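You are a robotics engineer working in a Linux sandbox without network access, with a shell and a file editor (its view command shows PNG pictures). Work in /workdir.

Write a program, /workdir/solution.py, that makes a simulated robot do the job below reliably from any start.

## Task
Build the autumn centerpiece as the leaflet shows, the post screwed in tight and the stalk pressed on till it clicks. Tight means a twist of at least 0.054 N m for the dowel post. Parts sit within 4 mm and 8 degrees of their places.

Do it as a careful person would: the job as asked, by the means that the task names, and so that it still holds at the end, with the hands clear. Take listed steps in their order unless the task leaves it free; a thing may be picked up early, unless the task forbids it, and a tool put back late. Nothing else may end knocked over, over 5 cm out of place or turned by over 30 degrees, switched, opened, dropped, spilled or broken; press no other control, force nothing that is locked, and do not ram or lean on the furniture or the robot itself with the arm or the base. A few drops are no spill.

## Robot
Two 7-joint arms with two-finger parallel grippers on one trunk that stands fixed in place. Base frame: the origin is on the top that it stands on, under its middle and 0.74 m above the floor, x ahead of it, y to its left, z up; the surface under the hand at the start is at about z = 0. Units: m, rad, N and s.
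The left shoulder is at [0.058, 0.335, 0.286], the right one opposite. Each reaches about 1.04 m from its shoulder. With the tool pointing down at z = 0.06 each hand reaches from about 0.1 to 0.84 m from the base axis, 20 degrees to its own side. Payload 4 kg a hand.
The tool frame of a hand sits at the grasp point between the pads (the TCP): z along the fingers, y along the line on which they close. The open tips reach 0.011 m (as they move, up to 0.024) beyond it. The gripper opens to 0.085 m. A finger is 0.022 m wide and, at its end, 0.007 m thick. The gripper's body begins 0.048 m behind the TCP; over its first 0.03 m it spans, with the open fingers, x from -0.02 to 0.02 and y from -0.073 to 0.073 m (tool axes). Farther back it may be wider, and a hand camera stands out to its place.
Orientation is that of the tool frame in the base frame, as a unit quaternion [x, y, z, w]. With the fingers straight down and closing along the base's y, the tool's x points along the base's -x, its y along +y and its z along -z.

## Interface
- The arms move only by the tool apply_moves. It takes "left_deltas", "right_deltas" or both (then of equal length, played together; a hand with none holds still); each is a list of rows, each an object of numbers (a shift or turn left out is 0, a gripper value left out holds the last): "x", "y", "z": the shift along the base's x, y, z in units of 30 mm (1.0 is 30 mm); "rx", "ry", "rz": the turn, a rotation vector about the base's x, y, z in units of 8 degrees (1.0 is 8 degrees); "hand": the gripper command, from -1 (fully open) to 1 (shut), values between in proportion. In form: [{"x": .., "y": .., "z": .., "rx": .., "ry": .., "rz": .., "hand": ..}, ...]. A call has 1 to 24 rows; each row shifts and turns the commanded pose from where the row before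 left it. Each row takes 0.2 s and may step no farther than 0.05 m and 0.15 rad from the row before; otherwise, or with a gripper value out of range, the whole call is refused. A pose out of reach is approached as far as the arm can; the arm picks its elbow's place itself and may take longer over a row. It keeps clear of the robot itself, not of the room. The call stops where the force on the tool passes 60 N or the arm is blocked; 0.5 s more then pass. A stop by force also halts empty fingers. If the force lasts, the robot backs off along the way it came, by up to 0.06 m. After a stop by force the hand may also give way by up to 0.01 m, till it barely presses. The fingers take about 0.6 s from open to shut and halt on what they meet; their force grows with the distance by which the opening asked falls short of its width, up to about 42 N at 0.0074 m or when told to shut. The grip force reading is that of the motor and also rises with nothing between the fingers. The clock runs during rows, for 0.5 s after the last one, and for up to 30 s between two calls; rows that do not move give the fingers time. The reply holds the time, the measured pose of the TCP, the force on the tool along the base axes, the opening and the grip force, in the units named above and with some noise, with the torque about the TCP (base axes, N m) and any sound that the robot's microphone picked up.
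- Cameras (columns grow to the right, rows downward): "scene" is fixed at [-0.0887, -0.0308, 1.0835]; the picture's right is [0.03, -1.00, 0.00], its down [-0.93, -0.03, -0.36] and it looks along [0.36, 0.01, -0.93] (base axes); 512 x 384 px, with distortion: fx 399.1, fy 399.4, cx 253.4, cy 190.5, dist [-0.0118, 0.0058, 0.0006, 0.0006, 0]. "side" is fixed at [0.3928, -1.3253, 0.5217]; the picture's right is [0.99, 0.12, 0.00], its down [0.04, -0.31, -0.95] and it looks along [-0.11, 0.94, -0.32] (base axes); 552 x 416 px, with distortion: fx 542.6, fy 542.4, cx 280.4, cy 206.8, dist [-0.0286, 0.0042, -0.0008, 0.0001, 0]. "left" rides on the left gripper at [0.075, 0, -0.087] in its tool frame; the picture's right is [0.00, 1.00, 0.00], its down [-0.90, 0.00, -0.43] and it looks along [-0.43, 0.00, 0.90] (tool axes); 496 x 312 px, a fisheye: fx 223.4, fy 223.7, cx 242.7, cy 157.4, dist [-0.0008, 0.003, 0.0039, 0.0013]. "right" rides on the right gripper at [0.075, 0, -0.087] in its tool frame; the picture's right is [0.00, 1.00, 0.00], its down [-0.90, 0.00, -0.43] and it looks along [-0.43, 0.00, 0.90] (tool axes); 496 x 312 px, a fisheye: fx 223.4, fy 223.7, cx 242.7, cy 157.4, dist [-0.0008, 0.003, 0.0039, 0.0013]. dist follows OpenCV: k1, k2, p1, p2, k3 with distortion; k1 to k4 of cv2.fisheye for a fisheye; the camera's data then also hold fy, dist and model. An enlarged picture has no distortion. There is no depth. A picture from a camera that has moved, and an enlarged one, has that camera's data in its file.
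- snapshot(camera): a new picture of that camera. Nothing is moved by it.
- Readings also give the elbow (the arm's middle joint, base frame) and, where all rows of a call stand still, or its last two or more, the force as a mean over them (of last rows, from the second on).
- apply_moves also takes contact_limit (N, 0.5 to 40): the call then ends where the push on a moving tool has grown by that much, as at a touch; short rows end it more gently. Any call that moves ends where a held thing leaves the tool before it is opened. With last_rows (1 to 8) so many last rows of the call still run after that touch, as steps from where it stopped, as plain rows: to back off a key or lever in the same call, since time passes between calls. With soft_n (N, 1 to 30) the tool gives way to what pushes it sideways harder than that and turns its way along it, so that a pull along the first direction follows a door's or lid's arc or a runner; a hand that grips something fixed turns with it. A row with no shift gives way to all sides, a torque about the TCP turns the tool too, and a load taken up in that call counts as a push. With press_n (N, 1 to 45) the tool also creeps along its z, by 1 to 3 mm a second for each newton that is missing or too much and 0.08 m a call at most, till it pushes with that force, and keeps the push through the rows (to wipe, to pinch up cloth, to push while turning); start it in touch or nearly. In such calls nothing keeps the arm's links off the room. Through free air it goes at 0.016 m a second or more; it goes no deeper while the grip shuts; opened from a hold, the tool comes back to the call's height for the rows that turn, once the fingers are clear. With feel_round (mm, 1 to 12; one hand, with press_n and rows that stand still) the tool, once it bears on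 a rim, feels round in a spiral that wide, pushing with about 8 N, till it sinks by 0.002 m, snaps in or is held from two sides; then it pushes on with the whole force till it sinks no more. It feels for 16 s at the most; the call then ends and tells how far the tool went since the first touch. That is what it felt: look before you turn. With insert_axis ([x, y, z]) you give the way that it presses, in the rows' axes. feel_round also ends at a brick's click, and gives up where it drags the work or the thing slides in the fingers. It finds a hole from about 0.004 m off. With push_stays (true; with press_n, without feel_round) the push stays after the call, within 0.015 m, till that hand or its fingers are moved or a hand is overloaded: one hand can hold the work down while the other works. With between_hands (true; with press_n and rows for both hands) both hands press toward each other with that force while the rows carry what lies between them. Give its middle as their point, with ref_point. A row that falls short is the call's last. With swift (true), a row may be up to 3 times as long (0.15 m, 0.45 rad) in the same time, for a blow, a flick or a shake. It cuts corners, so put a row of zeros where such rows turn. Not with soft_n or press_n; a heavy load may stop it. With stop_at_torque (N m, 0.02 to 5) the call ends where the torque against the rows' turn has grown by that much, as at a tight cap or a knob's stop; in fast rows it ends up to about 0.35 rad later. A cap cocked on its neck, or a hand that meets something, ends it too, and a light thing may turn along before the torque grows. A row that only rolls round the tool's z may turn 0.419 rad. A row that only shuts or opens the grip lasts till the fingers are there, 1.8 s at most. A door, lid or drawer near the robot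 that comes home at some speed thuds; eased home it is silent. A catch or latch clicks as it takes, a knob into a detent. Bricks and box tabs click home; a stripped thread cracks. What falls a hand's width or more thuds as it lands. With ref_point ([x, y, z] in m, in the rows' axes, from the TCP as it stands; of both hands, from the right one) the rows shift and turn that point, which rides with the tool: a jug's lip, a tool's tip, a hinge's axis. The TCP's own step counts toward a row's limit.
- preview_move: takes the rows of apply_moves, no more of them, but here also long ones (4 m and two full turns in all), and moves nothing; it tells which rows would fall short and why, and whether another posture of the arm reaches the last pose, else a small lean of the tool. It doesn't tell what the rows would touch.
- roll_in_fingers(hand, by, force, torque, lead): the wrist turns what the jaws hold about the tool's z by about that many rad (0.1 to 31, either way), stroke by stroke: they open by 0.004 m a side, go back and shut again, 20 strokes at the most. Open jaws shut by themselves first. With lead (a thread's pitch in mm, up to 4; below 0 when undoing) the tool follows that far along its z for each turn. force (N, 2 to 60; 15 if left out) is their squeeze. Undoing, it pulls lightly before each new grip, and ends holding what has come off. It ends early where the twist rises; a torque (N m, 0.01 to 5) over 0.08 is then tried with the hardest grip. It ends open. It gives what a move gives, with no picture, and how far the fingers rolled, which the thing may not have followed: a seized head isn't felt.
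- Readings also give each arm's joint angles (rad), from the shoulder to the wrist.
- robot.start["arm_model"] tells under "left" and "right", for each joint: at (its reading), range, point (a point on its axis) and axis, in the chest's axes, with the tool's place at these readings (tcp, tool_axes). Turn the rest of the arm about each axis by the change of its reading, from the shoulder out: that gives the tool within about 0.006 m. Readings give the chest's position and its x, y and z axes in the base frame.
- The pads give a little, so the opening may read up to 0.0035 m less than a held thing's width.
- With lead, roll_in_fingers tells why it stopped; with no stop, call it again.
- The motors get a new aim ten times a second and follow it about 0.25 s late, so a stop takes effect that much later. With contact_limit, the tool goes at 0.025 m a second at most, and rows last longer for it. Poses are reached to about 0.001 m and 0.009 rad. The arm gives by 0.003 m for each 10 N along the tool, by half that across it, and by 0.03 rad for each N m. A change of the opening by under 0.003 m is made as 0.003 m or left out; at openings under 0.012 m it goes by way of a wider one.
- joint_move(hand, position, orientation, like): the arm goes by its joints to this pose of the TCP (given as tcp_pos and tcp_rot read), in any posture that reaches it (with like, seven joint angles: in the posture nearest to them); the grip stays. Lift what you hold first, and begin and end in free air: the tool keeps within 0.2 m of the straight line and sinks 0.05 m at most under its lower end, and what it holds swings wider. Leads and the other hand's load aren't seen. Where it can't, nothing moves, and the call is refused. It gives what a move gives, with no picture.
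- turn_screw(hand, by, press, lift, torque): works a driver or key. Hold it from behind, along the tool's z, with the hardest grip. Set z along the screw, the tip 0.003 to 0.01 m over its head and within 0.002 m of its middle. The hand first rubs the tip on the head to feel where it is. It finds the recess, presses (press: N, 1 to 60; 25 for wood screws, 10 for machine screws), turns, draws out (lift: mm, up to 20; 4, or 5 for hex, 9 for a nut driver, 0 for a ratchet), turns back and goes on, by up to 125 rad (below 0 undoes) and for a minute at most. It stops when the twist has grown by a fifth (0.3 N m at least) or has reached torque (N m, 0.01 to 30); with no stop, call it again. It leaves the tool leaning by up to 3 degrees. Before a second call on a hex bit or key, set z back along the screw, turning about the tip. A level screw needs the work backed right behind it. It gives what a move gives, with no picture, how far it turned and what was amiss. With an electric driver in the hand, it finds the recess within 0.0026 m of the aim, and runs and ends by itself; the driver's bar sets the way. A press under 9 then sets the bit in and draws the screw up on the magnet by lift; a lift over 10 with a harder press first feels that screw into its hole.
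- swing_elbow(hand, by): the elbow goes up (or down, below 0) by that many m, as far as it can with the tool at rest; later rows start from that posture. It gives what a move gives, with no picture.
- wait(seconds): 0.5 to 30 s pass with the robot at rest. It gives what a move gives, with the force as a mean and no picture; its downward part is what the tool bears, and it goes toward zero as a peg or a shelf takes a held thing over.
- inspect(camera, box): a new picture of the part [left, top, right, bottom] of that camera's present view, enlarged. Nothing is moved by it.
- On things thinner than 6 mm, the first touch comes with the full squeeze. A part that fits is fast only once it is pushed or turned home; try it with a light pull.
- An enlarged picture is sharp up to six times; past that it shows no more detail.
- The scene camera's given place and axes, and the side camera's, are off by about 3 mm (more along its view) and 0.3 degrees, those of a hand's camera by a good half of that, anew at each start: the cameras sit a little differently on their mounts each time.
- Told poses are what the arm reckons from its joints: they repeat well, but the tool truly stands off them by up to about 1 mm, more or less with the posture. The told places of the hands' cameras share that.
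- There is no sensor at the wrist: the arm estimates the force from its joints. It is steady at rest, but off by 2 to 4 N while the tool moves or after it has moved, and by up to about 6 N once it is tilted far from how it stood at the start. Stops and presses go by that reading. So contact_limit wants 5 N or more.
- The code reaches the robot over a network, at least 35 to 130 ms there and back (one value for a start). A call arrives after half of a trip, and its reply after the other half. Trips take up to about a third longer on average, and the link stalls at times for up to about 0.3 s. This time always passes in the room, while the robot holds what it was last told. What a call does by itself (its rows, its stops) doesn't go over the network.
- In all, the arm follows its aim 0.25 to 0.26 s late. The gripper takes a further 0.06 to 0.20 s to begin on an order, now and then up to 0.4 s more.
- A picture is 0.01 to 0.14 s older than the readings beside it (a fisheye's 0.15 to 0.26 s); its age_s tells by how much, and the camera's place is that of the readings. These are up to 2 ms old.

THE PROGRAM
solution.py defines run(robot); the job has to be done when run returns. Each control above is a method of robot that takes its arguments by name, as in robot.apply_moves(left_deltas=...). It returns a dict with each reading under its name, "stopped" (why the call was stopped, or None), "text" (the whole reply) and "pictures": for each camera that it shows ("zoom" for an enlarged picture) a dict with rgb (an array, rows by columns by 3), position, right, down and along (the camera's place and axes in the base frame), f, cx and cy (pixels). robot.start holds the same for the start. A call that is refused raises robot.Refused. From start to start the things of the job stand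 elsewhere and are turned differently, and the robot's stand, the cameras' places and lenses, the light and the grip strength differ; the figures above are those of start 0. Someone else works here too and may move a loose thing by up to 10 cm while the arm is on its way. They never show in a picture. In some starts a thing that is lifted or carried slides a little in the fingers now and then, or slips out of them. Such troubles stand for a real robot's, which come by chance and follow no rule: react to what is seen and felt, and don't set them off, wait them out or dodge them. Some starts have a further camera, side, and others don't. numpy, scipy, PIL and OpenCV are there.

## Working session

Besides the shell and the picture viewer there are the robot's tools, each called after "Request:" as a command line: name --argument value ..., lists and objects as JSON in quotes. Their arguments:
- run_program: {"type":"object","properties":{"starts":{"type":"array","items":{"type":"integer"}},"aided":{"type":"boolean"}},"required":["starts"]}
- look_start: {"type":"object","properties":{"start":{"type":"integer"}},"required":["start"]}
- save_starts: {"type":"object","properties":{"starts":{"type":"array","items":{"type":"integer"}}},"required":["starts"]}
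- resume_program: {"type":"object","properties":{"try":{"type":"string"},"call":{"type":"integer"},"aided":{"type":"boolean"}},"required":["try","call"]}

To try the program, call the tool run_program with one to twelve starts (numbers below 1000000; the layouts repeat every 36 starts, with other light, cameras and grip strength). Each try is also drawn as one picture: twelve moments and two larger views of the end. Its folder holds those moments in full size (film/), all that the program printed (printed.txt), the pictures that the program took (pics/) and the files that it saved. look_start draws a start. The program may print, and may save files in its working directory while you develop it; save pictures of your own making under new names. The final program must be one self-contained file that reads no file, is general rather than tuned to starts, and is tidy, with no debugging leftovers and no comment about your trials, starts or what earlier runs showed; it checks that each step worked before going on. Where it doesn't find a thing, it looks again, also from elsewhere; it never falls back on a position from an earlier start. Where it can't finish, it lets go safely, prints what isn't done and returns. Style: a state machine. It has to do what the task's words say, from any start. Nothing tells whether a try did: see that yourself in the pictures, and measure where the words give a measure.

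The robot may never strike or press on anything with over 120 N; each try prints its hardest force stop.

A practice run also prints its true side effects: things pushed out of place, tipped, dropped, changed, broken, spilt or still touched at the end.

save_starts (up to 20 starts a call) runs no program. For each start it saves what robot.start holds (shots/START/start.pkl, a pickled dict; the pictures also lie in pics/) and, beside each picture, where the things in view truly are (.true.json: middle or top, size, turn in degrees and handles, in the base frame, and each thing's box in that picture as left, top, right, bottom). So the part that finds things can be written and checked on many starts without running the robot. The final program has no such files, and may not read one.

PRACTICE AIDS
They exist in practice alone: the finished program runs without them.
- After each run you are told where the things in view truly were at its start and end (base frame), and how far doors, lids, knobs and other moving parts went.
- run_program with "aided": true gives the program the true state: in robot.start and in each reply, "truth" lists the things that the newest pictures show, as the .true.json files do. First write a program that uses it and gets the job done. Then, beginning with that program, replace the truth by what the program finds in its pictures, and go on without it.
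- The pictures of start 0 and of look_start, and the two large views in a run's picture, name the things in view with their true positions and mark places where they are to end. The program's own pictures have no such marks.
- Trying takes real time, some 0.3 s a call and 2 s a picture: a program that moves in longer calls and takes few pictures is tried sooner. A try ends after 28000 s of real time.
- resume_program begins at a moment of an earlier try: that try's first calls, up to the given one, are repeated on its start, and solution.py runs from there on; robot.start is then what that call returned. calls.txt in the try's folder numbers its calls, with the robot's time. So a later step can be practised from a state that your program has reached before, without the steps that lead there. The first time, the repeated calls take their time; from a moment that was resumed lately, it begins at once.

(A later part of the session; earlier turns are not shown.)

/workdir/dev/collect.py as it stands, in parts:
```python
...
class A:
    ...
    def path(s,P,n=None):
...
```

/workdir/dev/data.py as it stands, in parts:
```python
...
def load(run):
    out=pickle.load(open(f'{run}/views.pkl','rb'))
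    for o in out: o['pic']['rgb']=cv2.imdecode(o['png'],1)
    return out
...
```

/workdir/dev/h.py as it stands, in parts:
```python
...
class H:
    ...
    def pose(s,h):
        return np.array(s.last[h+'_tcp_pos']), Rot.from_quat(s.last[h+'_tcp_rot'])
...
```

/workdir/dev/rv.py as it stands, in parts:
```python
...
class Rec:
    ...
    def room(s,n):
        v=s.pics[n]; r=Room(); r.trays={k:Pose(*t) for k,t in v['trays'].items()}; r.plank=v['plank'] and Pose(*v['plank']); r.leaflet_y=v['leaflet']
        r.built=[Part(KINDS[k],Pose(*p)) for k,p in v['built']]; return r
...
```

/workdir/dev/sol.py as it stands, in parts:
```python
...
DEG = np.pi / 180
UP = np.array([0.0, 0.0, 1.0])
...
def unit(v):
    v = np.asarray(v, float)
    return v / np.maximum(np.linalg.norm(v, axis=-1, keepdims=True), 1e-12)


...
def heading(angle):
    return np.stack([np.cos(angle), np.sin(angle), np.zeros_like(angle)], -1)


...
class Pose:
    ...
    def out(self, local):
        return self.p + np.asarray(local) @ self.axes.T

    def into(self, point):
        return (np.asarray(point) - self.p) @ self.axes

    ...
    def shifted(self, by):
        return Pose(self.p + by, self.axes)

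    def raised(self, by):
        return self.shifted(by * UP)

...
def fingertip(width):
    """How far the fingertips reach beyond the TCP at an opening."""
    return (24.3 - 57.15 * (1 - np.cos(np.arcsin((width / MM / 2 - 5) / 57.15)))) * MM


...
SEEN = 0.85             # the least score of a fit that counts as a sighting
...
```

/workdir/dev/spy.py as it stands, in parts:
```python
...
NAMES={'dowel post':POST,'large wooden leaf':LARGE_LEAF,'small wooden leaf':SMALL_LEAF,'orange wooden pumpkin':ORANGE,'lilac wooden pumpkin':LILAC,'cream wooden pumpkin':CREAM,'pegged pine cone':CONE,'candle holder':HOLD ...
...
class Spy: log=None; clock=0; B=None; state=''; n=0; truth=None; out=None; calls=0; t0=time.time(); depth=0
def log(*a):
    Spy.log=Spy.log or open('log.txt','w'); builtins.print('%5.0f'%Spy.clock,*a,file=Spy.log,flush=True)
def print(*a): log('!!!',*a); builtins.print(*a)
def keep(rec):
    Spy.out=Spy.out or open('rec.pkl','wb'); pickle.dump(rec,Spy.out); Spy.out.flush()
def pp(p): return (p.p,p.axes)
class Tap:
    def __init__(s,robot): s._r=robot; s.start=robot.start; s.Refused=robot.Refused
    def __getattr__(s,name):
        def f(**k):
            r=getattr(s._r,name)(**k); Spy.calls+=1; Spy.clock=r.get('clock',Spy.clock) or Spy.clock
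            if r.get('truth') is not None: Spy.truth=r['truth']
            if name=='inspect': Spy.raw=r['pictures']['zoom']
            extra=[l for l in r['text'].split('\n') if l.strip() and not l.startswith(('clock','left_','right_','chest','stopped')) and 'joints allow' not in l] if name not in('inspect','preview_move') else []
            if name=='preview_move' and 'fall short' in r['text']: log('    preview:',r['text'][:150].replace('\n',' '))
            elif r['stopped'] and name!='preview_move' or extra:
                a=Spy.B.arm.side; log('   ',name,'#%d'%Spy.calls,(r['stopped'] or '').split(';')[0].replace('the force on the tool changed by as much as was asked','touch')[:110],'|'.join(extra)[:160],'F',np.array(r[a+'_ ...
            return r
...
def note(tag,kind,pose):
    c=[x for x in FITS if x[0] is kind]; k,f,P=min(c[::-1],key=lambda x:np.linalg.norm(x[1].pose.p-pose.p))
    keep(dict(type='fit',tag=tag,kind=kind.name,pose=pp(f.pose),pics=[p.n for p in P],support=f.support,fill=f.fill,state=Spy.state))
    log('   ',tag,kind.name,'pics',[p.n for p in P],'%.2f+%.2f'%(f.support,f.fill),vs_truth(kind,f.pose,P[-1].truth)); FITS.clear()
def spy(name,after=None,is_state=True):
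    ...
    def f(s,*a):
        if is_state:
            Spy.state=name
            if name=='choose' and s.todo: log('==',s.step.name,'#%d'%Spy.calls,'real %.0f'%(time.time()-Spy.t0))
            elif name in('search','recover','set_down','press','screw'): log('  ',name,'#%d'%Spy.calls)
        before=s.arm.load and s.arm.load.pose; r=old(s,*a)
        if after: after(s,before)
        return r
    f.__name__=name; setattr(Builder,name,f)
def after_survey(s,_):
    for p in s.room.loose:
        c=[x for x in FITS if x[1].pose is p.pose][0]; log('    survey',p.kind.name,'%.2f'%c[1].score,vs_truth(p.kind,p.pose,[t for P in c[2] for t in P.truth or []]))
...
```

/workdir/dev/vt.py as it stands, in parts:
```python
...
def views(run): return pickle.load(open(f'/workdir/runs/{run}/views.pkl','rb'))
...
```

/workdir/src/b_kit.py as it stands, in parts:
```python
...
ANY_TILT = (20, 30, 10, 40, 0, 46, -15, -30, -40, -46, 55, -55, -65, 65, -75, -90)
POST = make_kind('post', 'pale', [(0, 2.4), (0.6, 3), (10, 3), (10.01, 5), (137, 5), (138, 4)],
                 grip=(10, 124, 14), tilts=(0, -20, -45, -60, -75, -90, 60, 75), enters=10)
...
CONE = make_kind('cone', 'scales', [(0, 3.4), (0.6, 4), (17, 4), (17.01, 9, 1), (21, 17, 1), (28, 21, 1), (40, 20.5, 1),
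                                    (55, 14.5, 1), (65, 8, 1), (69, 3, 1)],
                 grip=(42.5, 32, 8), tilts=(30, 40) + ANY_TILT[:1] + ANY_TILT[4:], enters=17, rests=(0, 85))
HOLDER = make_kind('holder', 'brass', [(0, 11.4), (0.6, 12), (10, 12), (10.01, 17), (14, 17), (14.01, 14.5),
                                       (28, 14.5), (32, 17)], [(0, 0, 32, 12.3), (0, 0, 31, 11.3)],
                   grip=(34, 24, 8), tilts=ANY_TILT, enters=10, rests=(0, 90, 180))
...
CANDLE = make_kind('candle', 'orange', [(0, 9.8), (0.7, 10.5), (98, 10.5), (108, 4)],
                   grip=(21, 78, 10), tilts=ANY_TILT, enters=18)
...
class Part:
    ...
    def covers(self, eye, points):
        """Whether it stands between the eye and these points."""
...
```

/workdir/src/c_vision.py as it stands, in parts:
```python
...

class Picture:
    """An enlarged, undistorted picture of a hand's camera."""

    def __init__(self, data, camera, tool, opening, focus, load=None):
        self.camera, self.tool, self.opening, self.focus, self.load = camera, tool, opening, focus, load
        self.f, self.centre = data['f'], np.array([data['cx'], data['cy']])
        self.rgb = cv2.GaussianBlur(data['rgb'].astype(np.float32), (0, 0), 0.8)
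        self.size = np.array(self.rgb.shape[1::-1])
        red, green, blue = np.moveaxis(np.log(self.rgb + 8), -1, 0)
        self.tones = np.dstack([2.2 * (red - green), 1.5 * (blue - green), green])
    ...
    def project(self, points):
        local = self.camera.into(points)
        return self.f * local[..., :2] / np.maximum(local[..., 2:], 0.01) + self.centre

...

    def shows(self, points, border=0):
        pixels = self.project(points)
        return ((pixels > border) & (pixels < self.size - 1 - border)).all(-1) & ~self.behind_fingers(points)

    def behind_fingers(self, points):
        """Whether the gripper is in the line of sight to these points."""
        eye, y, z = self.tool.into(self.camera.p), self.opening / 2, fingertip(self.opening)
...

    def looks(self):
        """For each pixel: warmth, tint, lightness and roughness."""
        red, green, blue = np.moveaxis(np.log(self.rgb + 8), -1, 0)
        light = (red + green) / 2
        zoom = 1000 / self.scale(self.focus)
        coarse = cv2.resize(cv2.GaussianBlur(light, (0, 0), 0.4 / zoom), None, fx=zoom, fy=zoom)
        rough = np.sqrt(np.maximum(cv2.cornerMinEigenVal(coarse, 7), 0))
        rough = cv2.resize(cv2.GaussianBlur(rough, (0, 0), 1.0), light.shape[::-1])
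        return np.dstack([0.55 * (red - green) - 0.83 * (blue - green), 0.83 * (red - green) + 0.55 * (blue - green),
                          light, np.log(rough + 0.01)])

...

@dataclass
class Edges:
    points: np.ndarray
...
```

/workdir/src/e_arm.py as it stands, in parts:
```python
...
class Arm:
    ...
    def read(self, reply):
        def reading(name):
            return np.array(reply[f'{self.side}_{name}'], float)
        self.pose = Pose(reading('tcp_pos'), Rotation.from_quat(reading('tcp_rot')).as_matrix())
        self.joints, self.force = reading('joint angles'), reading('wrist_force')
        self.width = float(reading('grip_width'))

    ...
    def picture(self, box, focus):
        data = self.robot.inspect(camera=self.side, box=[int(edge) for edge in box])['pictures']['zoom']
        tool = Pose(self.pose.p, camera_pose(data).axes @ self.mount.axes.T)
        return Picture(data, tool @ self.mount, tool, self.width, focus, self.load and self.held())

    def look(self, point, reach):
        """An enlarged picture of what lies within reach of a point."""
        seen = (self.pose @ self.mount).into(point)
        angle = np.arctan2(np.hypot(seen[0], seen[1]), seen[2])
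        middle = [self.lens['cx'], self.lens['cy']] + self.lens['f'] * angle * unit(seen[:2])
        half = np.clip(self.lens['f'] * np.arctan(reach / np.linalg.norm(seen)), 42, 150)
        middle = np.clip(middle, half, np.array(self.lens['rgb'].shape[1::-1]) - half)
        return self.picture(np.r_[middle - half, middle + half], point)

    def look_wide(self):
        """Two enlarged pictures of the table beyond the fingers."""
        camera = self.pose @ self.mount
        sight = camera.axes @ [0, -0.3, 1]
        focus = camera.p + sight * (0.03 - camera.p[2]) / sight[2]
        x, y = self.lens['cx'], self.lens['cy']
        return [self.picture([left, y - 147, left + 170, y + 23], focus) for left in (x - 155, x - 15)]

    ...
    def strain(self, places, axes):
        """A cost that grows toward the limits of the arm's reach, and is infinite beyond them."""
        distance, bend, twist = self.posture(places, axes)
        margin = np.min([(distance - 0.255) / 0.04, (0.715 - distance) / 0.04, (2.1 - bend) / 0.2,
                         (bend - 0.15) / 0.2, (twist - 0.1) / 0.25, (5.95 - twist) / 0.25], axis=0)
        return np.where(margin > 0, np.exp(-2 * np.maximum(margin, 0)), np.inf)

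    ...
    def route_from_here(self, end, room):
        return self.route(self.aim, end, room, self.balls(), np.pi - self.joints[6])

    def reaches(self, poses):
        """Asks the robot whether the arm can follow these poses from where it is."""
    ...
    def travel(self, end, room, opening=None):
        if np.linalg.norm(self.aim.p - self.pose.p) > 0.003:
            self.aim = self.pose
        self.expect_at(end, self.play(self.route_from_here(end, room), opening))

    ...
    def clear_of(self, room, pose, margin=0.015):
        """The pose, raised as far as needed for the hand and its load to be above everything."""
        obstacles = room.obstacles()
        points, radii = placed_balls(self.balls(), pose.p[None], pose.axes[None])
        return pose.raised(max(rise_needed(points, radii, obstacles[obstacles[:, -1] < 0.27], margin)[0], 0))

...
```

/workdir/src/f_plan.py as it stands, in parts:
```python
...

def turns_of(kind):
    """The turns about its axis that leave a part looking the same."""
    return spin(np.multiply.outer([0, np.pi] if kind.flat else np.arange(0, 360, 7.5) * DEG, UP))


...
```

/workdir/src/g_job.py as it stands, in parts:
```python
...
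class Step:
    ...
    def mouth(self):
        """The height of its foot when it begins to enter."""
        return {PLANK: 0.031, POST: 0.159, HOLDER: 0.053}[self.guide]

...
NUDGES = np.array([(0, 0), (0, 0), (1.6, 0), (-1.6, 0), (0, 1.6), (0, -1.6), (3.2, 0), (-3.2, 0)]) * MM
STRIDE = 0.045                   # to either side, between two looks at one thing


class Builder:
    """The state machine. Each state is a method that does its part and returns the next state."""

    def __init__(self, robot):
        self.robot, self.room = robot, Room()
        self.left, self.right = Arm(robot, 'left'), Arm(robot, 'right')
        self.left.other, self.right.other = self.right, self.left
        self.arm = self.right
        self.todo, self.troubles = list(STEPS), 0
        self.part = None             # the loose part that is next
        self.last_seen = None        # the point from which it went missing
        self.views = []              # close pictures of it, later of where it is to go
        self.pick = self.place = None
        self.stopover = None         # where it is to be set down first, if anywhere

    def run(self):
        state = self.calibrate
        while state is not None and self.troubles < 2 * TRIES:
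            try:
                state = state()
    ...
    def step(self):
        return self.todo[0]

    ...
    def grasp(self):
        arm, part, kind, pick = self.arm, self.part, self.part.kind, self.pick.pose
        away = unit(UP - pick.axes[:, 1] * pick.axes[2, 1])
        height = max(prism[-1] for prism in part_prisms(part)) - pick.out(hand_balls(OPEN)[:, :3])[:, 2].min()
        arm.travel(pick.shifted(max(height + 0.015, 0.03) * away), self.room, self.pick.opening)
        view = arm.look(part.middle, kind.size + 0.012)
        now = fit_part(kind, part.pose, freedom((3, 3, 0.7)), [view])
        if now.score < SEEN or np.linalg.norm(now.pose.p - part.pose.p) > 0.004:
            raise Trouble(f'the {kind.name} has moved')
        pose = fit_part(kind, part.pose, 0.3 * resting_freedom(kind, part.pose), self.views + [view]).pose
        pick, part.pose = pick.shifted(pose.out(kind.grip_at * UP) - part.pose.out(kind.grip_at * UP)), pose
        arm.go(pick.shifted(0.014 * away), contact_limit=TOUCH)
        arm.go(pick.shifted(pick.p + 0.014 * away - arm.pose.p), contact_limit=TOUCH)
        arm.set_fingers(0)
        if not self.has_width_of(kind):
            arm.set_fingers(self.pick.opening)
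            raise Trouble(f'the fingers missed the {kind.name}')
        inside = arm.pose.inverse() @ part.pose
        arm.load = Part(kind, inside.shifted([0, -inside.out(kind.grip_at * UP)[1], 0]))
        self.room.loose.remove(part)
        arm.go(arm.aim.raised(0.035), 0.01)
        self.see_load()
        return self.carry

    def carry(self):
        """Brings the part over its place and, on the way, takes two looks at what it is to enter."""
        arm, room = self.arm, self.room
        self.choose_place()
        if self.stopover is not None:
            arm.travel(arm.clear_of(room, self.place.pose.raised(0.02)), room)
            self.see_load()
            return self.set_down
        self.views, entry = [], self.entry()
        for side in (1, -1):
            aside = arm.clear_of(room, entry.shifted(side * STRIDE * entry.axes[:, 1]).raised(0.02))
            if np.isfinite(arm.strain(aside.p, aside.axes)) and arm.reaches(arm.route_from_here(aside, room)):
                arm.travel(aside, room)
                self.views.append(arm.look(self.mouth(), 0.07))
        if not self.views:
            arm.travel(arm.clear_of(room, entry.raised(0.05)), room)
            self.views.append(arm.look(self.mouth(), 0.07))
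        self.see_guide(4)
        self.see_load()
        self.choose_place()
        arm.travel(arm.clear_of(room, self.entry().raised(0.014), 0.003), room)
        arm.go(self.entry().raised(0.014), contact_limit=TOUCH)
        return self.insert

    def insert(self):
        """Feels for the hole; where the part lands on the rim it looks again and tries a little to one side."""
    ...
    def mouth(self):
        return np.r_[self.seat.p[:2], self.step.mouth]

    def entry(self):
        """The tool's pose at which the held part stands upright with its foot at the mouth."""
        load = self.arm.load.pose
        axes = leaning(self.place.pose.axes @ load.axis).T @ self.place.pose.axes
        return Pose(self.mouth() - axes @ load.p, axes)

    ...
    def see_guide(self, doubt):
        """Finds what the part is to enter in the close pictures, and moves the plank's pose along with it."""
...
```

View /workdir/m.png

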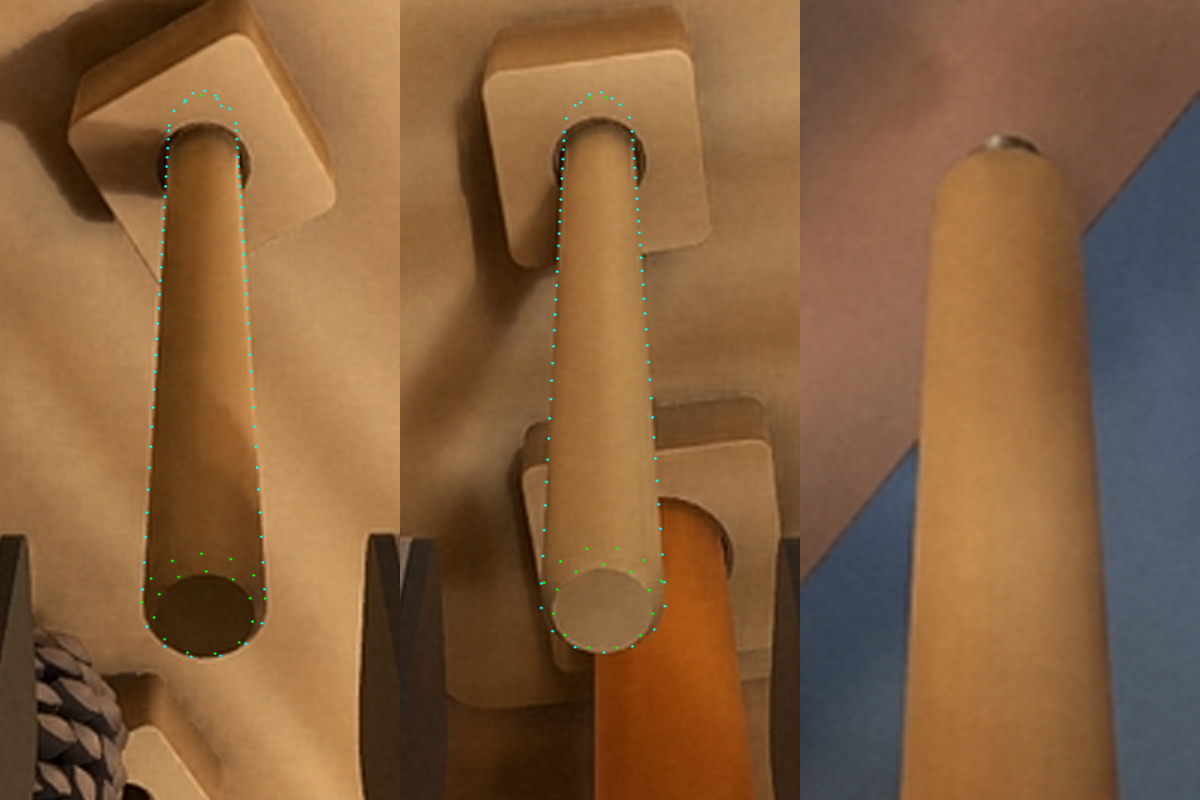

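```bash
cd /workdir && python3 - <<'EOF'
import re
p='src/c_vision.py'; s=open(p).read()
old=s[s.index("    def shows(self, points, border=0):"):s.index("    def looks(self):")]
s=s.replace(old,'''    def shows(self, points, border=0):
        pixels = self.project(points)
        within = ((pixels > border) & (pixels < self.size - 1 - border)).all(-1)
        return within & ~behind_fingers(self.tool.into(self.camera.p), self.tool.into(points), self.opening)

''')
s=s.replace('''class Picture:
''','''def behind_fingers(eye, points, opening):
    """Whether the gripper is in the line of sight to these points. All in the tool frame."""
    y, z = opening / 2, fingertip(opening)
    way = np.where(abs(points - eye) < 1e-9, 1e-9, points - eye)
    boxes = [((-0.02, -0.075, -0.2), (0.02, 0.075, z - 0.062))]
    for side in (1, -1):
        boxes += [((-0.0115, side * (y + 0.0004), z - 0.04), (0.0115, side * (y + 0.013), z + 0.0005)),
                  ((-0.02, side * (y + 0.003), z - 0.065), (0.02, side * (y + 0.03), z - 0.036))]
    hidden = np.zeros(way.shape[:-1], bool)
    for corner, opposite in boxes:
        first, second = (corner - eye) / way, (opposite - eye) / way
        enter, leave = np.minimum(first, second).max(-1), np.maximum(first, second).min(-1)
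        hidden |= (enter < leave) & (enter < 1) & (leave > 0)
    return hidden


class Picture:
''')
open(p,'w').write(s)

p='src/e_arm.py'; s=open(p).read()
old=s[s.index("    def look(self, point, reach):"):s.index("    def look_wide(self):")]
s=s.replace(old,'''    def pixels(self, points):
        """Where points of the tool frame show in the fisheye picture."""
        seen = self.mount.into(points)
        angle = np.arctan2(np.linalg.norm(seen[..., :2], axis=-1, keepdims=True), seen[..., 2:])
        return [self.lens['cx'], self.lens['cy']] + self.lens['f'] * angle * unit(seen[..., :2])

    def would_see(self, pose, points):
        """Whether the camera sees the points past the fingers and their load, with the tool at a pose."""
        points, eye = pose.into(points), self.mount.p
        pixels = self.pixels(points)
        within = ((pixels > 15) & (pixels < np.array(self.lens['rgb'].shape[1::-1]) - 15)).all(-1)
        return within & ~behind_fingers(eye, points, self.width) & ~self.load.covers(eye, points)

    def look(self, point, reach):
        """An enlarged picture of what lies within reach of a point."""
        point_in_hand = self.pose.into(point)
        half = np.clip(self.lens['f'] * np.arctan(reach / np.linalg.norm(point_in_hand - self.mount.p)), 42, 150)
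        middle = np.clip(self.pixels(point_in_hand), half, np.array(self.lens['rgb'].shape[1::-1]) - half)
        return self.picture(np.r_[middle - half, middle + half], point)

''')
open(p,'w').write(s)

p='src/f_plan.py'; s=open(p).read()
s=s.replace('''def turns_of(kind):''','''def peeks(arm, room, pose, point, side):
    """Tool poses to one side of the given one from which a loaded hand sees round a point, best first."""
    across = unit(pose.axes[:, 1] * [1, 1, 0])
    around = np.vstack([point + radius * heading(np.arange(8) * 45 * DEG) for radius in (0.007, 0.015, 0.025)])
    others = [part for part in room.built if np.linalg.norm((part.middle - point)[:2]) > 0.01]
    options = []
    for aside in (0.03, 0.045, 0.06):
        for ahead in (0.0, 0.025, -0.025, 0.05, -0.05, 0.075, -0.075):
            peek = arm.clear_of(room, pose.shifted(side * aside * across + ahead * np.cross(UP, across)))
            seen = arm.would_see(peek, around)
            for part in others:
                seen &= ~part.covers(peek.out(arm.mount.p), around)
            cost = 4 * np.linalg.norm(peek.p - pose.p) - 6 * min(aside, STRIDE) - 2 * seen.mean()
            options.append(Option(cost + 0.3 * arm.strain(peek.p, peek.axes), peek))
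    return [option.pose for option in sorted(options, key=lambda option: option.cost) if np.isfinite(option.cost)]


def turns_of(kind):''')
s=s.replace('''@dataclass
class Option:''','''STRIDE = 0.045          # to either side, between two looks at one thing


@dataclass
class Option:''')
open(p,'w').write(s)

p='src/g_job.py'; s=open(p).read()
s=s.replace("STRIDE = 0.045                   # to either side, between two looks at one thing\n","")
old=s[s.index("        self.views, entry = [], self.entry()"):s.index("        self.see_guide(4)")]
s=s.replace(old,'''        self.views = []
        for side in (1, -1):
            for peek in peeks(arm, room, self.entry().raised(0.02), self.mouth(), side)[:9:2]:
                if arm.reaches(arm.route_from_here(peek, room)):
                    arm.travel(peek, room)
                    self.views.append(arm.look(self.mouth(), 0.07))
                    break
''')
s=s.replace("if now.score < SEEN or np.linalg.norm(now.pose.p - part.pose.p) > 0.004:","if now.score < (0.6 if kind is POST else SEEN) or np.linalg.norm(now.pose.p - part.pose.p) > 0.004:")
open(p,'w').write(s)

p='src/b_kit.py'; s=open(p).read()
s=s.replace("(10.01, 5), (137, 5), (138, 4)]","(10.01, 5), (137, 5, 0.35), (138, 4.2)]")
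open(p,'w').write(s)

p='dev/spy.py'; s=open(p).read()
s=s.replace("def print(*a): log('!!!',*a); builtins.print(*a)","""def print(*a):
    log('!!!',*a); Spy.said+=1
    if Spy.said<4: builtins.print(' '.join(map(str,a))[:90])
Spy.said=0; Spy.where=[]
def watch(T):
    held=Spy.B.arm.load and Spy.B.arm.load.kind
    for t in T:
        same=[w for w in Spy.where if w['name']==t['name']]; twins=2 if NAMES.get(t['name']) in(CONE,HOLDER,CANDLE) else 1
        d=[np.linalg.norm(np.subtract(w['centre'],t['centre'])) for w in same]
        if not same or (min(d)>0.1 and len(same)<twins and not Spy.B.room.built): Spy.where.append(dict(t)); continue
        w=same[int(np.argmin(d))]
        if NAMES.get(t['name']) is not held and (min(d)>0.006 or abs(w.get('tilt',0)-t.get('tilt',0))>10):
            if not (Spy.state=='check' and NAMES.get(t['name']) is Spy.B.step.kind): log('    ~~ moved',t['name'],np.array(w['centre'])*1000,'->',np.array(t['centre'])*1000,'tilt',w.get('tilt'),t.get('tilt'),'yaw',w.get('yaw'),t.get('yaw'))
            w.update(t)
        elif NAMES.get(t['name']) is held: w.update(t)""")
s=s.replace("if r.get('truth') is not None: Spy.truth=r['truth']","if r.get('truth') is not None and name=='inspect': Spy.truth=r['truth']; watch(Spy.truth)")
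s=s.replace("""        before=s.arm.load and s.arm.load.pose; r=old(s,*a)
""","""        before=s.arm.load and s.arm.load.pose
        try: r=old(s,*a)
        except Trouble:
            if FITS and name in('grasp','see_load','see_guide','locate','check'): note('FAILED',FITS[-1][0],FITS[-1][1].pose)
            raise
""")
open(p,'w').write(s)
EOF
python3 dev/build.py dev/spy.py && python3 -c "import sys; sys.path.insert(0,'dev'); import sol" && grep -n "truth" dev/spy.py | head -3; python3 - <<'EOF'
import sys; sys.path.insert(0,'/workdir/dev')
from rv import *
R=Rec('016_start3')
print(R.pics[44]['truth'][:2]); print([t['name'] for t in R.pics[44]['truth']])
EOF
```

```text
1:# practice-only recording: pictures, truth, fits, calls
5:class Spy: log=None; clock=0; B=None; state=''; n=0; truth=None; out=None; calls=0; t0=time.time(); depth=0
31:            if r.get('truth') is not None and name=='inspect': Spy.truth=r['truth']; watch(Spy.truth)
[{'name': 'centerpiece plank', 'centre': [0.305, -0.094, 0.016], 'size': [0.32, 0.13, 0.031], 'yaw': 4.0, 'tilt': 0, 'foot_top_z': [0.0, 0.031]}, {'name': 'large wooden leaf', 'centre': [0.305, -0.08, 0.034], 'size': [0.092, 0.048, 0.005], 'yaw': -175.0, 'tilt': 0, 'foot_top_z': [0.031, 0.036]}]
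['centerpiece plank', 'large wooden leaf', 'orange wooden pumpkin', 'small wooden leaf', 'lilac wooden pumpkin', 'cream wooden pumpkin', 'candle holder', 'dinner candle', 'pegged pine cone', 'candle holder', 'dinner candle', 'pegged pine cone', 'red silk dahlia', 'yellow silk dahlia', 'pink silk dahlia', 'dowel post']
```

Request:
run_program --starts '[3,4,7,10]' --aided true

```text
start 3: the program ran to its end; ended at 851 s after 323 calls; force stops 0; side effects: none; picture: runs/017_start3/film.png
truly, at the start (base frame, m): centerpiece plank middle [0.305, -0.094, 0.016], turned 4.0 degrees; large wooden leaf middle [0.345, 0.191, 0.021], turned -90.0 degrees; orange wooden pumpkin middle [0.258, 0.16, 0.03], turned -90.0 degrees; small wooden leaf middle [0.347, -0.321, 0.021], turned -90.0 degrees; lilac wooden pumpkin middle [0.227, -0.298, 0.027], turned 27.0 degrees; cream wooden pumpkin middle [0.377, 0.076, 0.014], turned -75.0 degrees; candle holder middle [0.086, 0.132, 0.016], turned -153.0 degrees; dinner candle middle [0.445, 0.302, 0.063], turned -90.0 degrees; pegged pine cone middle [0.381, 0.305, 0.044], turned -27.0 degrees; candle holder middle [0.396, -0.465, 0.025], turned -16.0 degrees; dinner candle middle [0.445, -0.43, 0.063], turned -90.0 degrees; pegged pine cone middle [0.435, -0.299, 0.044], turned -12.0 degrees; red silk dahlia middle [0.255, 0.302, 0.04], turned -90.0 degrees; yellow silk dahlia middle [0.113, -0.424, 0.031], turned -71.0 degrees; pink silk dahlia middle [0.241, -0.486, 0.04], turned 100.0 degrees; dowel post middle [0.445, 0.23, 0.078], turned -90.0 degrees
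truly, at the end (base frame, m): centerpiece plank middle [0.304, -0.094, 0.016], turned 4.0 degrees; large wooden leaf middle [0.303, -0.079, 0.033], turned -176.0 degrees; orange wooden pumpkin middle [0.304, -0.079, 0.057], turned -124.0 degrees; small wooden leaf middle [0.302, -0.08, 0.08], turned 4.0 degrees; lilac wooden pumpkin middle [0.303, -0.08, 0.1], turned 9.0 degrees; cream wooden pumpkin middle [0.304, -0.08, 0.132], turned -85.0 degrees; candle holder middle [0.086, 0.132, 0.016], turned -153.0 degrees; dinner candle middle [0.445, 0.302, 0.063], turned -90.0 degrees; pegged pine cone middle [0.381, 0.305, 0.044], turned -27.0 degrees; candle holder middle [0.396, -0.465, 0.025], turned -16.0 degrees; dinner candle middle [0.445, -0.43, 0.063], turned -90.0 degrees; pegged pine cone middle [0.435, -0.299, 0.044], turned -12.0 degrees; red silk dahlia middle [0.255, 0.302, 0.04], turned -90.0 degrees; yellow silk dahlia middle [0.113, -0.424, 0.031], turned -71.0 degrees; pink silk dahlia middle [0.241, -0.486, 0.04], turned 100.0 degrees; dowel post middle [0.303, -0.079, 0.09], turned -109.0 degrees
locate: the stalk is not where it was
plan: no grip on the stalk was found
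plan: no grip on the stalk was found

start 4: the program ran to its end; ended at 251 s after 177 calls; force stops 0; side effects: none; picture: runs/017_start4/film.png
truly, at the start (base frame, m): centerpiece plank middle [0.226, -0.03, 0.016], turned -94.0 degrees; large wooden leaf middle [0.295, 0.241, 0.021], turned -90.0 degrees; orange wooden pumpkin middle [0.126, 0.196, 0.021], turned -119.0 degrees; small wooden leaf middle [0.297, -0.271, 0.021], turned -90.0 degrees; lilac wooden pumpkin middle [0.053, -0.218, 0.018], turned -72.0 degrees; cream wooden pumpkin middle [0.434, 0.228, 0.023], turned 116.0 degrees; candle holder middle [0.031, 0.168, 0.016], turned -89.0 degrees; dinner candle middle [0.395, 0.352, 0.063], turned -90.0 degrees; pegged pine cone middle [0.282, 0.384, 0.044], turned -91.0 degrees; candle holder middle [0.241, -0.272, 0.025], turned 96.0 degrees; dinner candle middle [0.395, -0.38, 0.063], turned -90.0 degrees; pegged pine cone middle [0.404, -0.317, 0.044], turned 62.0 degrees; red silk dahlia middle [0.209, 0.329, 0.04], turned -42.0 degrees; yellow silk dahlia middle [0.062, -0.478, 0.031], turned -49.0 degrees; pink silk dahlia middle [0.199, -0.432, 0.04], turned 4.0 degrees; dowel post middle [0.395, 0.28, 0.078], turned -90.0 degrees
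truly, at the end (base frame, m): centerpiece plank middle [0.226, -0.03, 0.016], turned -94.0 degrees; large wooden leaf middle [0.295, 0.241, 0.021], turned -90.0 degrees; orange wooden pumpkin middle [0.126, 0.196, 0.021], turned -119.0 degrees; small wooden leaf middle [0.297, -0.271, 0.021], turned -90.0 degrees; lilac wooden pumpkin middle [0.053, -0.218, 0.018], turned -72.0 degrees; cream wooden pumpkin middle [0.434, 0.228, 0.023], turned 116.0 degrees; candle holder middle [0.031, 0.168, 0.016], turned -89.0 degrees; dinner candle middle [0.395, 0.352, 0.063], turned -90.0 degrees; pegged pine cone middle [0.282, 0.384, 0.044], turned -91.0 degrees; candle holder middle [0.241, -0.272, 0.025], turned 96.0 degrees; dinner candle middle [0.395, -0.38, 0.063], turned -90.0 degrees; pegged pine cone middle [0.404, -0.317, 0.044], turned 62.0 degrees; red silk dahlia middle [0.209, 0.329, 0.04], turned -42.0 degrees; yellow silk dahlia middle [0.062, -0.478, 0.031], turned -49.0 degrees; pink silk dahlia middle [0.199, -0.432, 0.04], turned 4.0 degrees; dowel post middle [0.395, 0.28, 0.078], turned -90.0 degrees
grasp: the post has moved
grasp: the post has moved
grasp: the post has moved

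start 7: the program ran to its end; ended at 678 s after 389 calls; force stops 0; side effects: none; picture: runs/017_start7/film.png
truly, at the start (base frame, m): centerpiece plank middle [0.295, 0.125, 0.016], turned -154.0 degrees; large wooden leaf middle [0.345, 0.391, 0.021], turned -90.0 degrees; orange wooden pumpkin middle [0.258, 0.36, 0.03], turned -90.0 degrees; small wooden leaf middle [0.347, -0.121, 0.021], turned -90.0 degrees; lilac wooden pumpkin middle [0.105, -0.093, 0.018], turned -44.0 degrees; cream wooden pumpkin middle [0.45, 0.306, 0.017], turned 27.0 degrees; candle holder middle [0.171, 0.371, 0.016], turned -170.0 degrees; dinner candle middle [0.445, 0.502, 0.063], turned -90.0 degrees; pegged pine cone middle [0.347, 0.502, 0.044], turned -90.0 degrees; candle holder middle [0.377, -0.28, 0.025], turned -17.0 degrees; dinner candle middle [0.445, -0.23, 0.063], turned -90.0 degrees; pegged pine cone middle [0.424, -0.101, 0.044], turned -25.0 degrees; red silk dahlia middle [0.26, 0.452, 0.04], turned -21.0 degrees; yellow silk dahlia middle [0.112, -0.239, 0.031], turned 16.0 degrees; pink silk dahlia middle [0.211, -0.322, 0.031], turned 100.0 degrees; dowel post middle [0.445, 0.43, 0.078], turned -90.0 degrees
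truly, at the end (base frame, m): centerpiece plank middle [0.294, 0.125, 0.016], turned -154.0 degrees; large wooden leaf middle [0.301, 0.112, 0.033], turned -154.0 degrees; orange wooden pumpkin middle [0.302, 0.112, 0.057], turned -25.0 degrees; small wooden leaf middle [0.301, 0.112, 0.08], turned 26.0 degrees; lilac wooden pumpkin middle [0.301, 0.112, 0.1], turned -24.0 degrees; cream wooden pumpkin middle [0.301, 0.112, 0.132], turned -24.0 degrees; candle holder middle [0.171, 0.371, 0.016], turned -170.0 degrees; dinner candle middle [0.445, 0.502, 0.063], turned -90.0 degrees; pegged pine cone middle [0.347, 0.502, 0.044], turned -90.0 degrees; candle holder middle [0.377, -0.28, 0.025], turned -17.0 degrees; dinner candle middle [0.445, -0.23, 0.063], turned -90.0 degrees; pegged pine cone middle [0.424, -0.101, 0.044], turned -25.0 degrees; red silk dahlia middle [0.26, 0.452, 0.04], turned -21.0 degrees; yellow silk dahlia middle [0.112, -0.239, 0.031], turned 16.0 degrees; pink silk dahlia middle [0.211, -0.322, 0.031], turned 100.0 degrees; dowel post middle [0.301, 0.111, 0.09], turned -146.0 degrees
press: the right arm was stopped on its way: stopped in row 2 (right hand): the held thing
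locate: the stalk is not where it was
locate: the stalk is not where it was

start 10: the program ran to its end; ended at 376 s after 264 calls; force stops 0; side effects: none; picture: runs/017_start10/film.png
truly, at the start (base frame, m): centerpiece plank middle [0.243, -0.075, 0.016], turned 128.0 degrees; large wooden leaf middle [0.345, 0.191, 0.021], turned -90.0 degrees; orange wooden pumpkin middle [0.226, 0.148, 0.03], turned -145.0 degrees; small wooden leaf middle [0.347, -0.321, 0.021], turned -90.0 degrees; lilac wooden pumpkin middle [0.214, -0.296, 0.027], turned 112.0 degrees; cream wooden pumpkin middle [0.466, 0.169, 0.023], turned -171.0 degrees; candle holder middle [0.115, 0.2, 0.016], turned 133.0 degrees; dinner candle middle [0.445, 0.302, 0.063], turned -90.0 degrees; pegged pine cone middle [0.347, 0.302, 0.044], turned -90.0 degrees; candle holder middle [0.287, -0.334, 0.025], turned -140.0 degrees; dinner candle middle [0.445, -0.43, 0.063], turned -90.0 degrees; pegged pine cone middle [0.479, -0.498, 0.035], turned 42.0 degrees; red silk dahlia middle [0.255, 0.302, 0.04], turned -90.0 degrees; yellow silk dahlia middle [0.153, -0.528, 0.031], turned 91.0 degrees; pink silk dahlia middle [0.125, -0.4, 0.031], turned 172.0 degrees; dowel post middle [0.445, 0.23, 0.078], turned -90.0 degrees
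truly, at the end (base frame, m): centerpiece plank middle [0.243, -0.075, 0.016], turned 128.0 degrees; large wooden leaf middle [0.345, 0.191, 0.021], turned -90.0 degrees; orange wooden pumpkin middle [0.226, 0.148, 0.03], turned -145.0 degrees; small wooden leaf middle [0.347, -0.321, 0.021], turned -90.0 degrees; lilac wooden pumpkin middle [0.214, -0.296, 0.027], turned 112.0 degrees; cream wooden pumpkin middle [0.466, 0.169, 0.023], turned -171.0 degrees; candle holder middle [0.115, 0.2, 0.016], turned 133.0 degrees; dinner candle middle [0.445, 0.302, 0.063], turned -90.0 degrees; pegged pine cone middle [0.347, 0.302, 0.044], turned -90.0 degrees; candle holder middle [0.287, -0.334, 0.025], turned -140.0 degrees; dinner candle middle [0.445, -0.43, 0.063], turned -90.0 degrees; pegged pine cone middle [0.479, -0.498, 0.035], turned 42.0 degrees; red silk dahlia middle [0.255, 0.302, 0.04], turned -90.0 degrees; yellow silk dahlia middle [0.153, -0.528, 0.031], turned 91.0 degrees; pink silk dahlia middle [0.125, -0.4, 0.031], turned 172.0 degrees; dowel post middle [0.445, 0.23, 0.078], turned -90.0 degrees
grasp: the post has moved
locate: the post is not where it was
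locate: the post is not where it was
```

```bash
cd /workdir && for s in 3 7; do echo "#### $s"; grep -v "survey" runs/017_start$s/log.txt | cut -c1-170 | awk '/stalk at post/{f=1} f||/guide|!!!|moved|check|lower|insert/' | head -90; done
```

```text
#### 3
   83     guide plank pics [19, 20] 1.58+0.48 err [-0.3 -0.5 -1.2] tilt 0/0
   87     guide plank pics [19, 20, 22] 1.53+0.70 err [-0.3 -0.5 -1.2] tilt 0/0
   91     insert foot z 22.3 F [-0.8  1.5  2.0] w 9.9 #56
   92     lower foot z 22.2 F [-2.5  5.7 13.1] w 9.5 #57
  201     check post pics [23] 1.17+0.89 err [ 0.2 -0.5 -1.0] tilt 0/0
  226     guide post pics [29, 30] 1.02+0.76 err [-0.4 -0.4 -0.5] tilt 0/0
  231     guide post pics [29, 30, 32] 1.03+0.51 err [-0.4 -0.4 -0.6] tilt 0/0
  234     insert foot z 150.4 F [-0.2  0.3  0.3] w 47.6 #92
  240     lower foot z 42.0 F [0.8 0.8 0.6] w 47.6 #93
  243     check large leaf pics [33] 1.21+0.83 err [-1.7 -0.4  4.0] tilt 0/0
  274     guide post pics [39, 40] 1.07+0.72 err [-0.6 -0.5 -0.6] tilt 0/0
  279     guide post pics [39, 40, 42] 1.07+0.53 err [-0.6 -0.5 -0.7] tilt 0/0
  283     insert foot z 150.8 F [-0.8  1.0  0.6] w 57.5 #125
  289     lower foot z 35.2 F [-0.6  0.2  0.3] w 57.5 #126
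  292     check orange pumpkin pics [43] 1.21+0.41 err [-0.9 -0.2 -0.8] tilt 0/0
  322     guide post pics [49, 50] 1.03+0.59 err [-0.4 -0.5 -0.6] tilt 0/0
  327     guide post pics [49, 50, 52] 1.03+0.40 err [-0.6 -0.5 -0.6] tilt 0/0
  331     insert foot z 150.1 F [-1.4  2.1 -1.2] w 40.1 #159
  334     lower foot z 90.3 F [-1.0 -0.8  2.2] w 40.1 #160
  337     check small leaf pics [53] 1.05+0.81 err [0.0 0.4 4.8] tilt 0/0
  368     guide post pics [59, 60] 0.98+0.39 err [-0.2 -0.5 -1.1] tilt 0/0
  372     guide post pics [59, 60, 62] 0.99+0.39 err [-0.2 -0.5 -1.0] tilt 0/0
  376     insert foot z 150.4 F [ 2.1 -0.9  0.8] w 47.3 #193
  380     lower foot z 86.9 F [2.0 0.4 1.1] w 47.3 #194
  383     check lilac pumpkin pics [63] 1.51+0.91 err [-0.2 -0.1  0.1] tilt 0/0
  418     guide post pics [69, 70] 1.09+0.31 err [-0.0 -0.3 -0.8] tilt 0/0
  423     guide post pics [69, 70, 72] 1.06+0.26 err [ 0.1 -0.2 -0.8] tilt 0/0
  427     insert foot z 150.2 F [-1.5 -0.1 -0.4] w 36.7 #227
  429     lower foot z 117.6 F [-0.6 -1.1  0.0] w 36.7 #228
  432     check cream pumpkin pics [73] 1.32+0.32 err [-0.5  0.1 -0.5] tilt 0/0
  432 == stalk at post #231 real 682
  441     FAILED stalk pics [76] 0.76+0.70 at [ 514.2 -311.2    9.2] tilt 106
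  441 !!! locate: the stalk is not where it was
  441    recover #238
  446 == stalk at post #240 real 699
  455     locate stalk pics [77, 78] 1.15+0.77 at [ 515.5 -311.8    7.3] tilt 94
  455 !!! plan: no grip on the stalk was found
  455    recover #247
  490 == stalk at post #249 real 833
  495     locate stalk pics [80, 81] 1.18+0.80 at [ 515.4 -312.1    7.5] tilt 94
  495 !!! plan: no grip on the stalk was found
  495    recover #255
  530 == stalk at post #257 real 942
  535     locate stalk pics [83, 84] 1.15+0.78 at [ 515.6 -312.0    7.4] tilt 94
  535 !!! plan: no grip on the stalk was found
  535    recover #263
  570 == stalk at post #265 real 1082
  574     locate stalk pics [86, 87] 1.09+0.80 at [ 515.7 -312.0    6.9] tilt 94
  574 !!! plan: no grip on the stalk was found
  574    recover #271
  609 == stalk at post #273 real 1162
  613     locate stalk pics [89, 90] 1.15+0.75 at [ 515.3 -312.4    7.7] tilt 94
  613 !!! plan: no grip on the stalk was found
  613    recover #279
  647 == stalk at post #281 real 1239
  651     locate stalk pics [92, 93] 1.16+0.81 at [ 515.3 -312.0    7.3] tilt 94
  651 !!! plan: no grip on the stalk was found
  651    recover #287
  686 == stalk at post #289 real 1340
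  690     locate stalk pics [95, 96] 1.15+0.79 at [ 515.3 -312.4    7.8] tilt 94
  690 !!! plan: no grip on the stalk was found
  690    recover #295
  726 == stalk at post #297 real 1471
  730     locate stalk pics [98, 99] 1.10+0.79 at [ 515.4 -312.3    7.6] tilt 94
  730 !!! plan: no grip on the stalk was found
  730    recover #303
  765 == stalk at post #305 real 1597
  770     locate stalk pics [101, 102] 1.14+0.78 at [ 515.6 -311.8    7.0] tilt 94
  770 !!! plan: no grip on the stalk was found
  770    recover #311
  805 == stalk at post #313 real 1731
  809     locate stalk pics [104, 105] 1.13+0.75 at [ 515.7 -311.9    7.3] tilt 94
  809 !!! plan: no grip on the stalk was found
  809    recover #319
  851 !!! not done: stalk at post
  851 !!! not done: cone at cone left
  851 !!! not done: cone at cone right
  851 !!! not done: holder at holder left
  851 !!! not done: holder at holder right
  851 !!! not done: yellow dahlia at dahlia middle
  851 !!! not done: red dahlia at dahlia left
  851 !!! not done: pink dahlia at dahlia right
  851 !!! not done: candle at holder left
  851 !!! not done: candle at holder right
  851 END 10 real 1838
#### 7
   88     guide plank pics [19, 20] 1.37+0.43 err [-0.7 -1.1 -1.1] tilt 0/0
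   93     guide plank pics [19, 20, 22] 1.17+0.67 err [-0.7 -1.2 -1.1] tilt 0/0
   97     insert foot z 21.9 F [ 1.6 -0.4  1.3] w 9.6 #57
   98     lower foot z 21.9 F [ 1.5 -0.3  2.4] w 9.6 #58
  199     check post pics [23] 1.16+0.72 err [ 0.0 -0.0 -2.4] tilt 0/0
  226     guide post pics [29, 30] 1.10+0.81 err [-0.6 -0.3  0.0] tilt 0/0
  230     guide post pics [29, 30, 32] 1.10+0.54 err [-0.6 -0.3 -0.0] tilt 0/0
  234     insert foot z 148.9 F [0.5 0.6 2.5] w 47.6 #94
  239     lower foot z 43.8 F [-0.2 -0.3  2.2] w 47.6 #95
  243     check large leaf pics [33] 1.20+0.82 err [-2.9 -1.3  4.2] tilt 0/0
  277     guide post pics [39, 40] 1.04+0.59 err [-0.2  0.3 -0.9] tilt 0/0
  281     guide post pics [39, 40, 42] 1.04+0.59 err [ 0.1  0.4 -0.8] tilt 0/0
  285     insert foot z 149.5 F [0.6 1.2 2.4] w 57.6 #128
  290     lower foot z 36.7 F [2.4 0.2 2.3] w 57.6 #129
  294     check orange pumpkin pics [43] 1.27+0.66 err [-0.8 -0.1 -0.7] tilt 0/0
  326     guide post pics [49, 50] 1.00+0.58 err [-0.2  0.6 -0.7] tilt 0/0
  330     guide post pics [49, 50, 52] 1.01+0.39 err [-0.2  0.6 -0.8] tilt 0/0
  334     insert foot z 150.2 F [-1.5 -1.5  2.1] w 39.6 #162
  337     lower foot z 90.1 F [-1.1 -2.2  0.7] w 39.6 #163
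  340     check small leaf pics [53] 1.18+0.84 err [-0.0  0.8  4.8] tilt 0/0
  372     guide post pics [59, 60] 1.10+0.48 err [ 0.4  1.3 -1.3] tilt 0/0
  377     guide post pics [59, 60, 62] 1.11+0.48 err [ 0.7  1.3 -1.2] tilt 0/0
  381     insert foot z 149.7 F [-0.5 -1.9  2.5] w 47.6 #195
  384     lower foot z 87.5 F [-2.0 -2.2  2.2] w 47.6 #196
  387     check lilac pumpkin pics [63] 1.53+0.83 err [ 1.0  1.5 -0.5] tilt 0/0
  428     guide post pics [69, 70] 1.11+0.25 err [ 0.4  0.8 -0.4] tilt 0/0
  432     guide post pics [69, 70, 72] 1.12+0.25 err [ 0.5  0.6 -0.5] tilt 0/0
  436     insert foot z 150.5 F [ 1.8 -0.1  2.3] w 37.2 #230
  439     lower foot z 117.7 F [ 0.0 -0.9  1.7] w 37.2 #231
  441     check cream pumpkin pics [73] 1.17+0.48 err [-0.2  0.5 -0.8] tilt 0/0
  441 == stalk at post #234 real 706
  450     locate stalk pics [74, 75] 1.01+0.54 at [ 309.3 -278.9   16.0] tilt 97
  450     plan right  tilt -75 cost 2.6+4.7 open 37 drop 0 #243
  464     load d[-0.2 -0.1  0.5] 4.6deg stalk pics [78] 0.82+0.09 at [ 308.8 -278.9   51.1] tilt 92
  477     guide post pics [79, 80] 1.11+0.22 err [ 0.6  1.5 -0.3] tilt 0/0
  477     load d[ 1.7 -0.0  4.6] 8.5deg stalk pics [81] 0.95+0.04 at [297.2  36.1 196.3] tilt 8
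  481     load d[-0.1 -0.0  0.2] 0.2deg stalk pics [82] 1.05+0.06 at [301.9 112.9 190.2] tilt 0
  481     guide post pics [79, 80, 82] 1.12+0.22 err [ 0.6  1.5 -0.4] tilt 0/0
  484     insert foot z 150.1 F [ 1.7  0.1 -2.1] w 14.4 #265
  486     apply_moves #266 stopped in row 3 (right hand): touch  F [0.2 0.6 1.9] z 175.4
  486     lower foot z 149.1 F [0.2 0.6 1.9] w 14.4 #266
  486    press #266
  488     apply_moves #267 stopped in row 9 (right hand): touch heard: snap F [ 2.0 -1.7 -1.4] z 169.6
  492     apply_moves #269 stopped in row 10 (right hand): touch  F [ 5.0 -1.4  0.1] z 171.3
  493     apply_moves #270 stopped in row 2 (right hand): the held thing left the tool  F [ 1.7 -1.1 -1.9] z 173.7
  493 !!! press: the right arm was stopped on its way: stopped in row 2 (right hand): the held thing left the tool; the commanded pose is now the measured one
  493    recover #270
  496 == stalk at post #272 real 823
  496    search #272
  535 == stalk at post #295 real 864
  544     FAILED stalk pics [88] 0.62+0.95 at [503.0 146.0  10.0] tilt 96
  544 !!! locate: the stalk is not where it was
  544    recover #302
  548 == stalk at post #304 real 878
  548    search #304
  637 == stalk at post #360 real 969
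  645     FAILED stalk pics [109] -0.08+0.35 at [  333.9 -1328.9    14.9] tilt 0
  645 !!! locate: the stalk is not where it was
  645    recover #366
  649 == stalk at post #368 real 981
  649    search #368
  649     preview: right hand would fall short: row 10, 11, 12, 13, 14, 15, 16, 17 (row 10: joint 4 at its end (1 is at the shoulder); short by 0.007 m and 0.122 rad; an
  651 == stalk at post #372 real 985
  651     FAILED stalk pics [110] 0.73+0.81 at [  338.2 -1446.8     9.1] tilt 102
  651 !!! locate: no arm can look at the stalk
  651    recover #372
  655 == stalk at post #374 real 987
  655 !!! locate: no arm can look at the stalk
  655    recover #374
  657 == stalk at post #376 real 989
  657 !!! locate: no arm can look at the stalk
  657    recover #376
  660 == stalk at post #378 real 991
  660 !!! locate: no arm can look at the stalk
  660    recover #378
  663 == stalk at post #380 real 992
  663 !!! locate: no arm can look at the stalk
  663    recover #380
  665 == stalk at post #382 real 994
  665 !!! locate: no arm can look at the stalk
  665    recover #382
  668 == stalk at post #384 real 995
  668 !!! locate: no arm can look at the stalk
  668    recover #384
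  671 == stalk at post #386 real 997
  671 !!! locate: no arm can look at the stalk
  671    recover #386
  678 !!! not done: stalk at post
  678 !!! not done: cone at cone left
  678 !!! not done: cone at cone right
```

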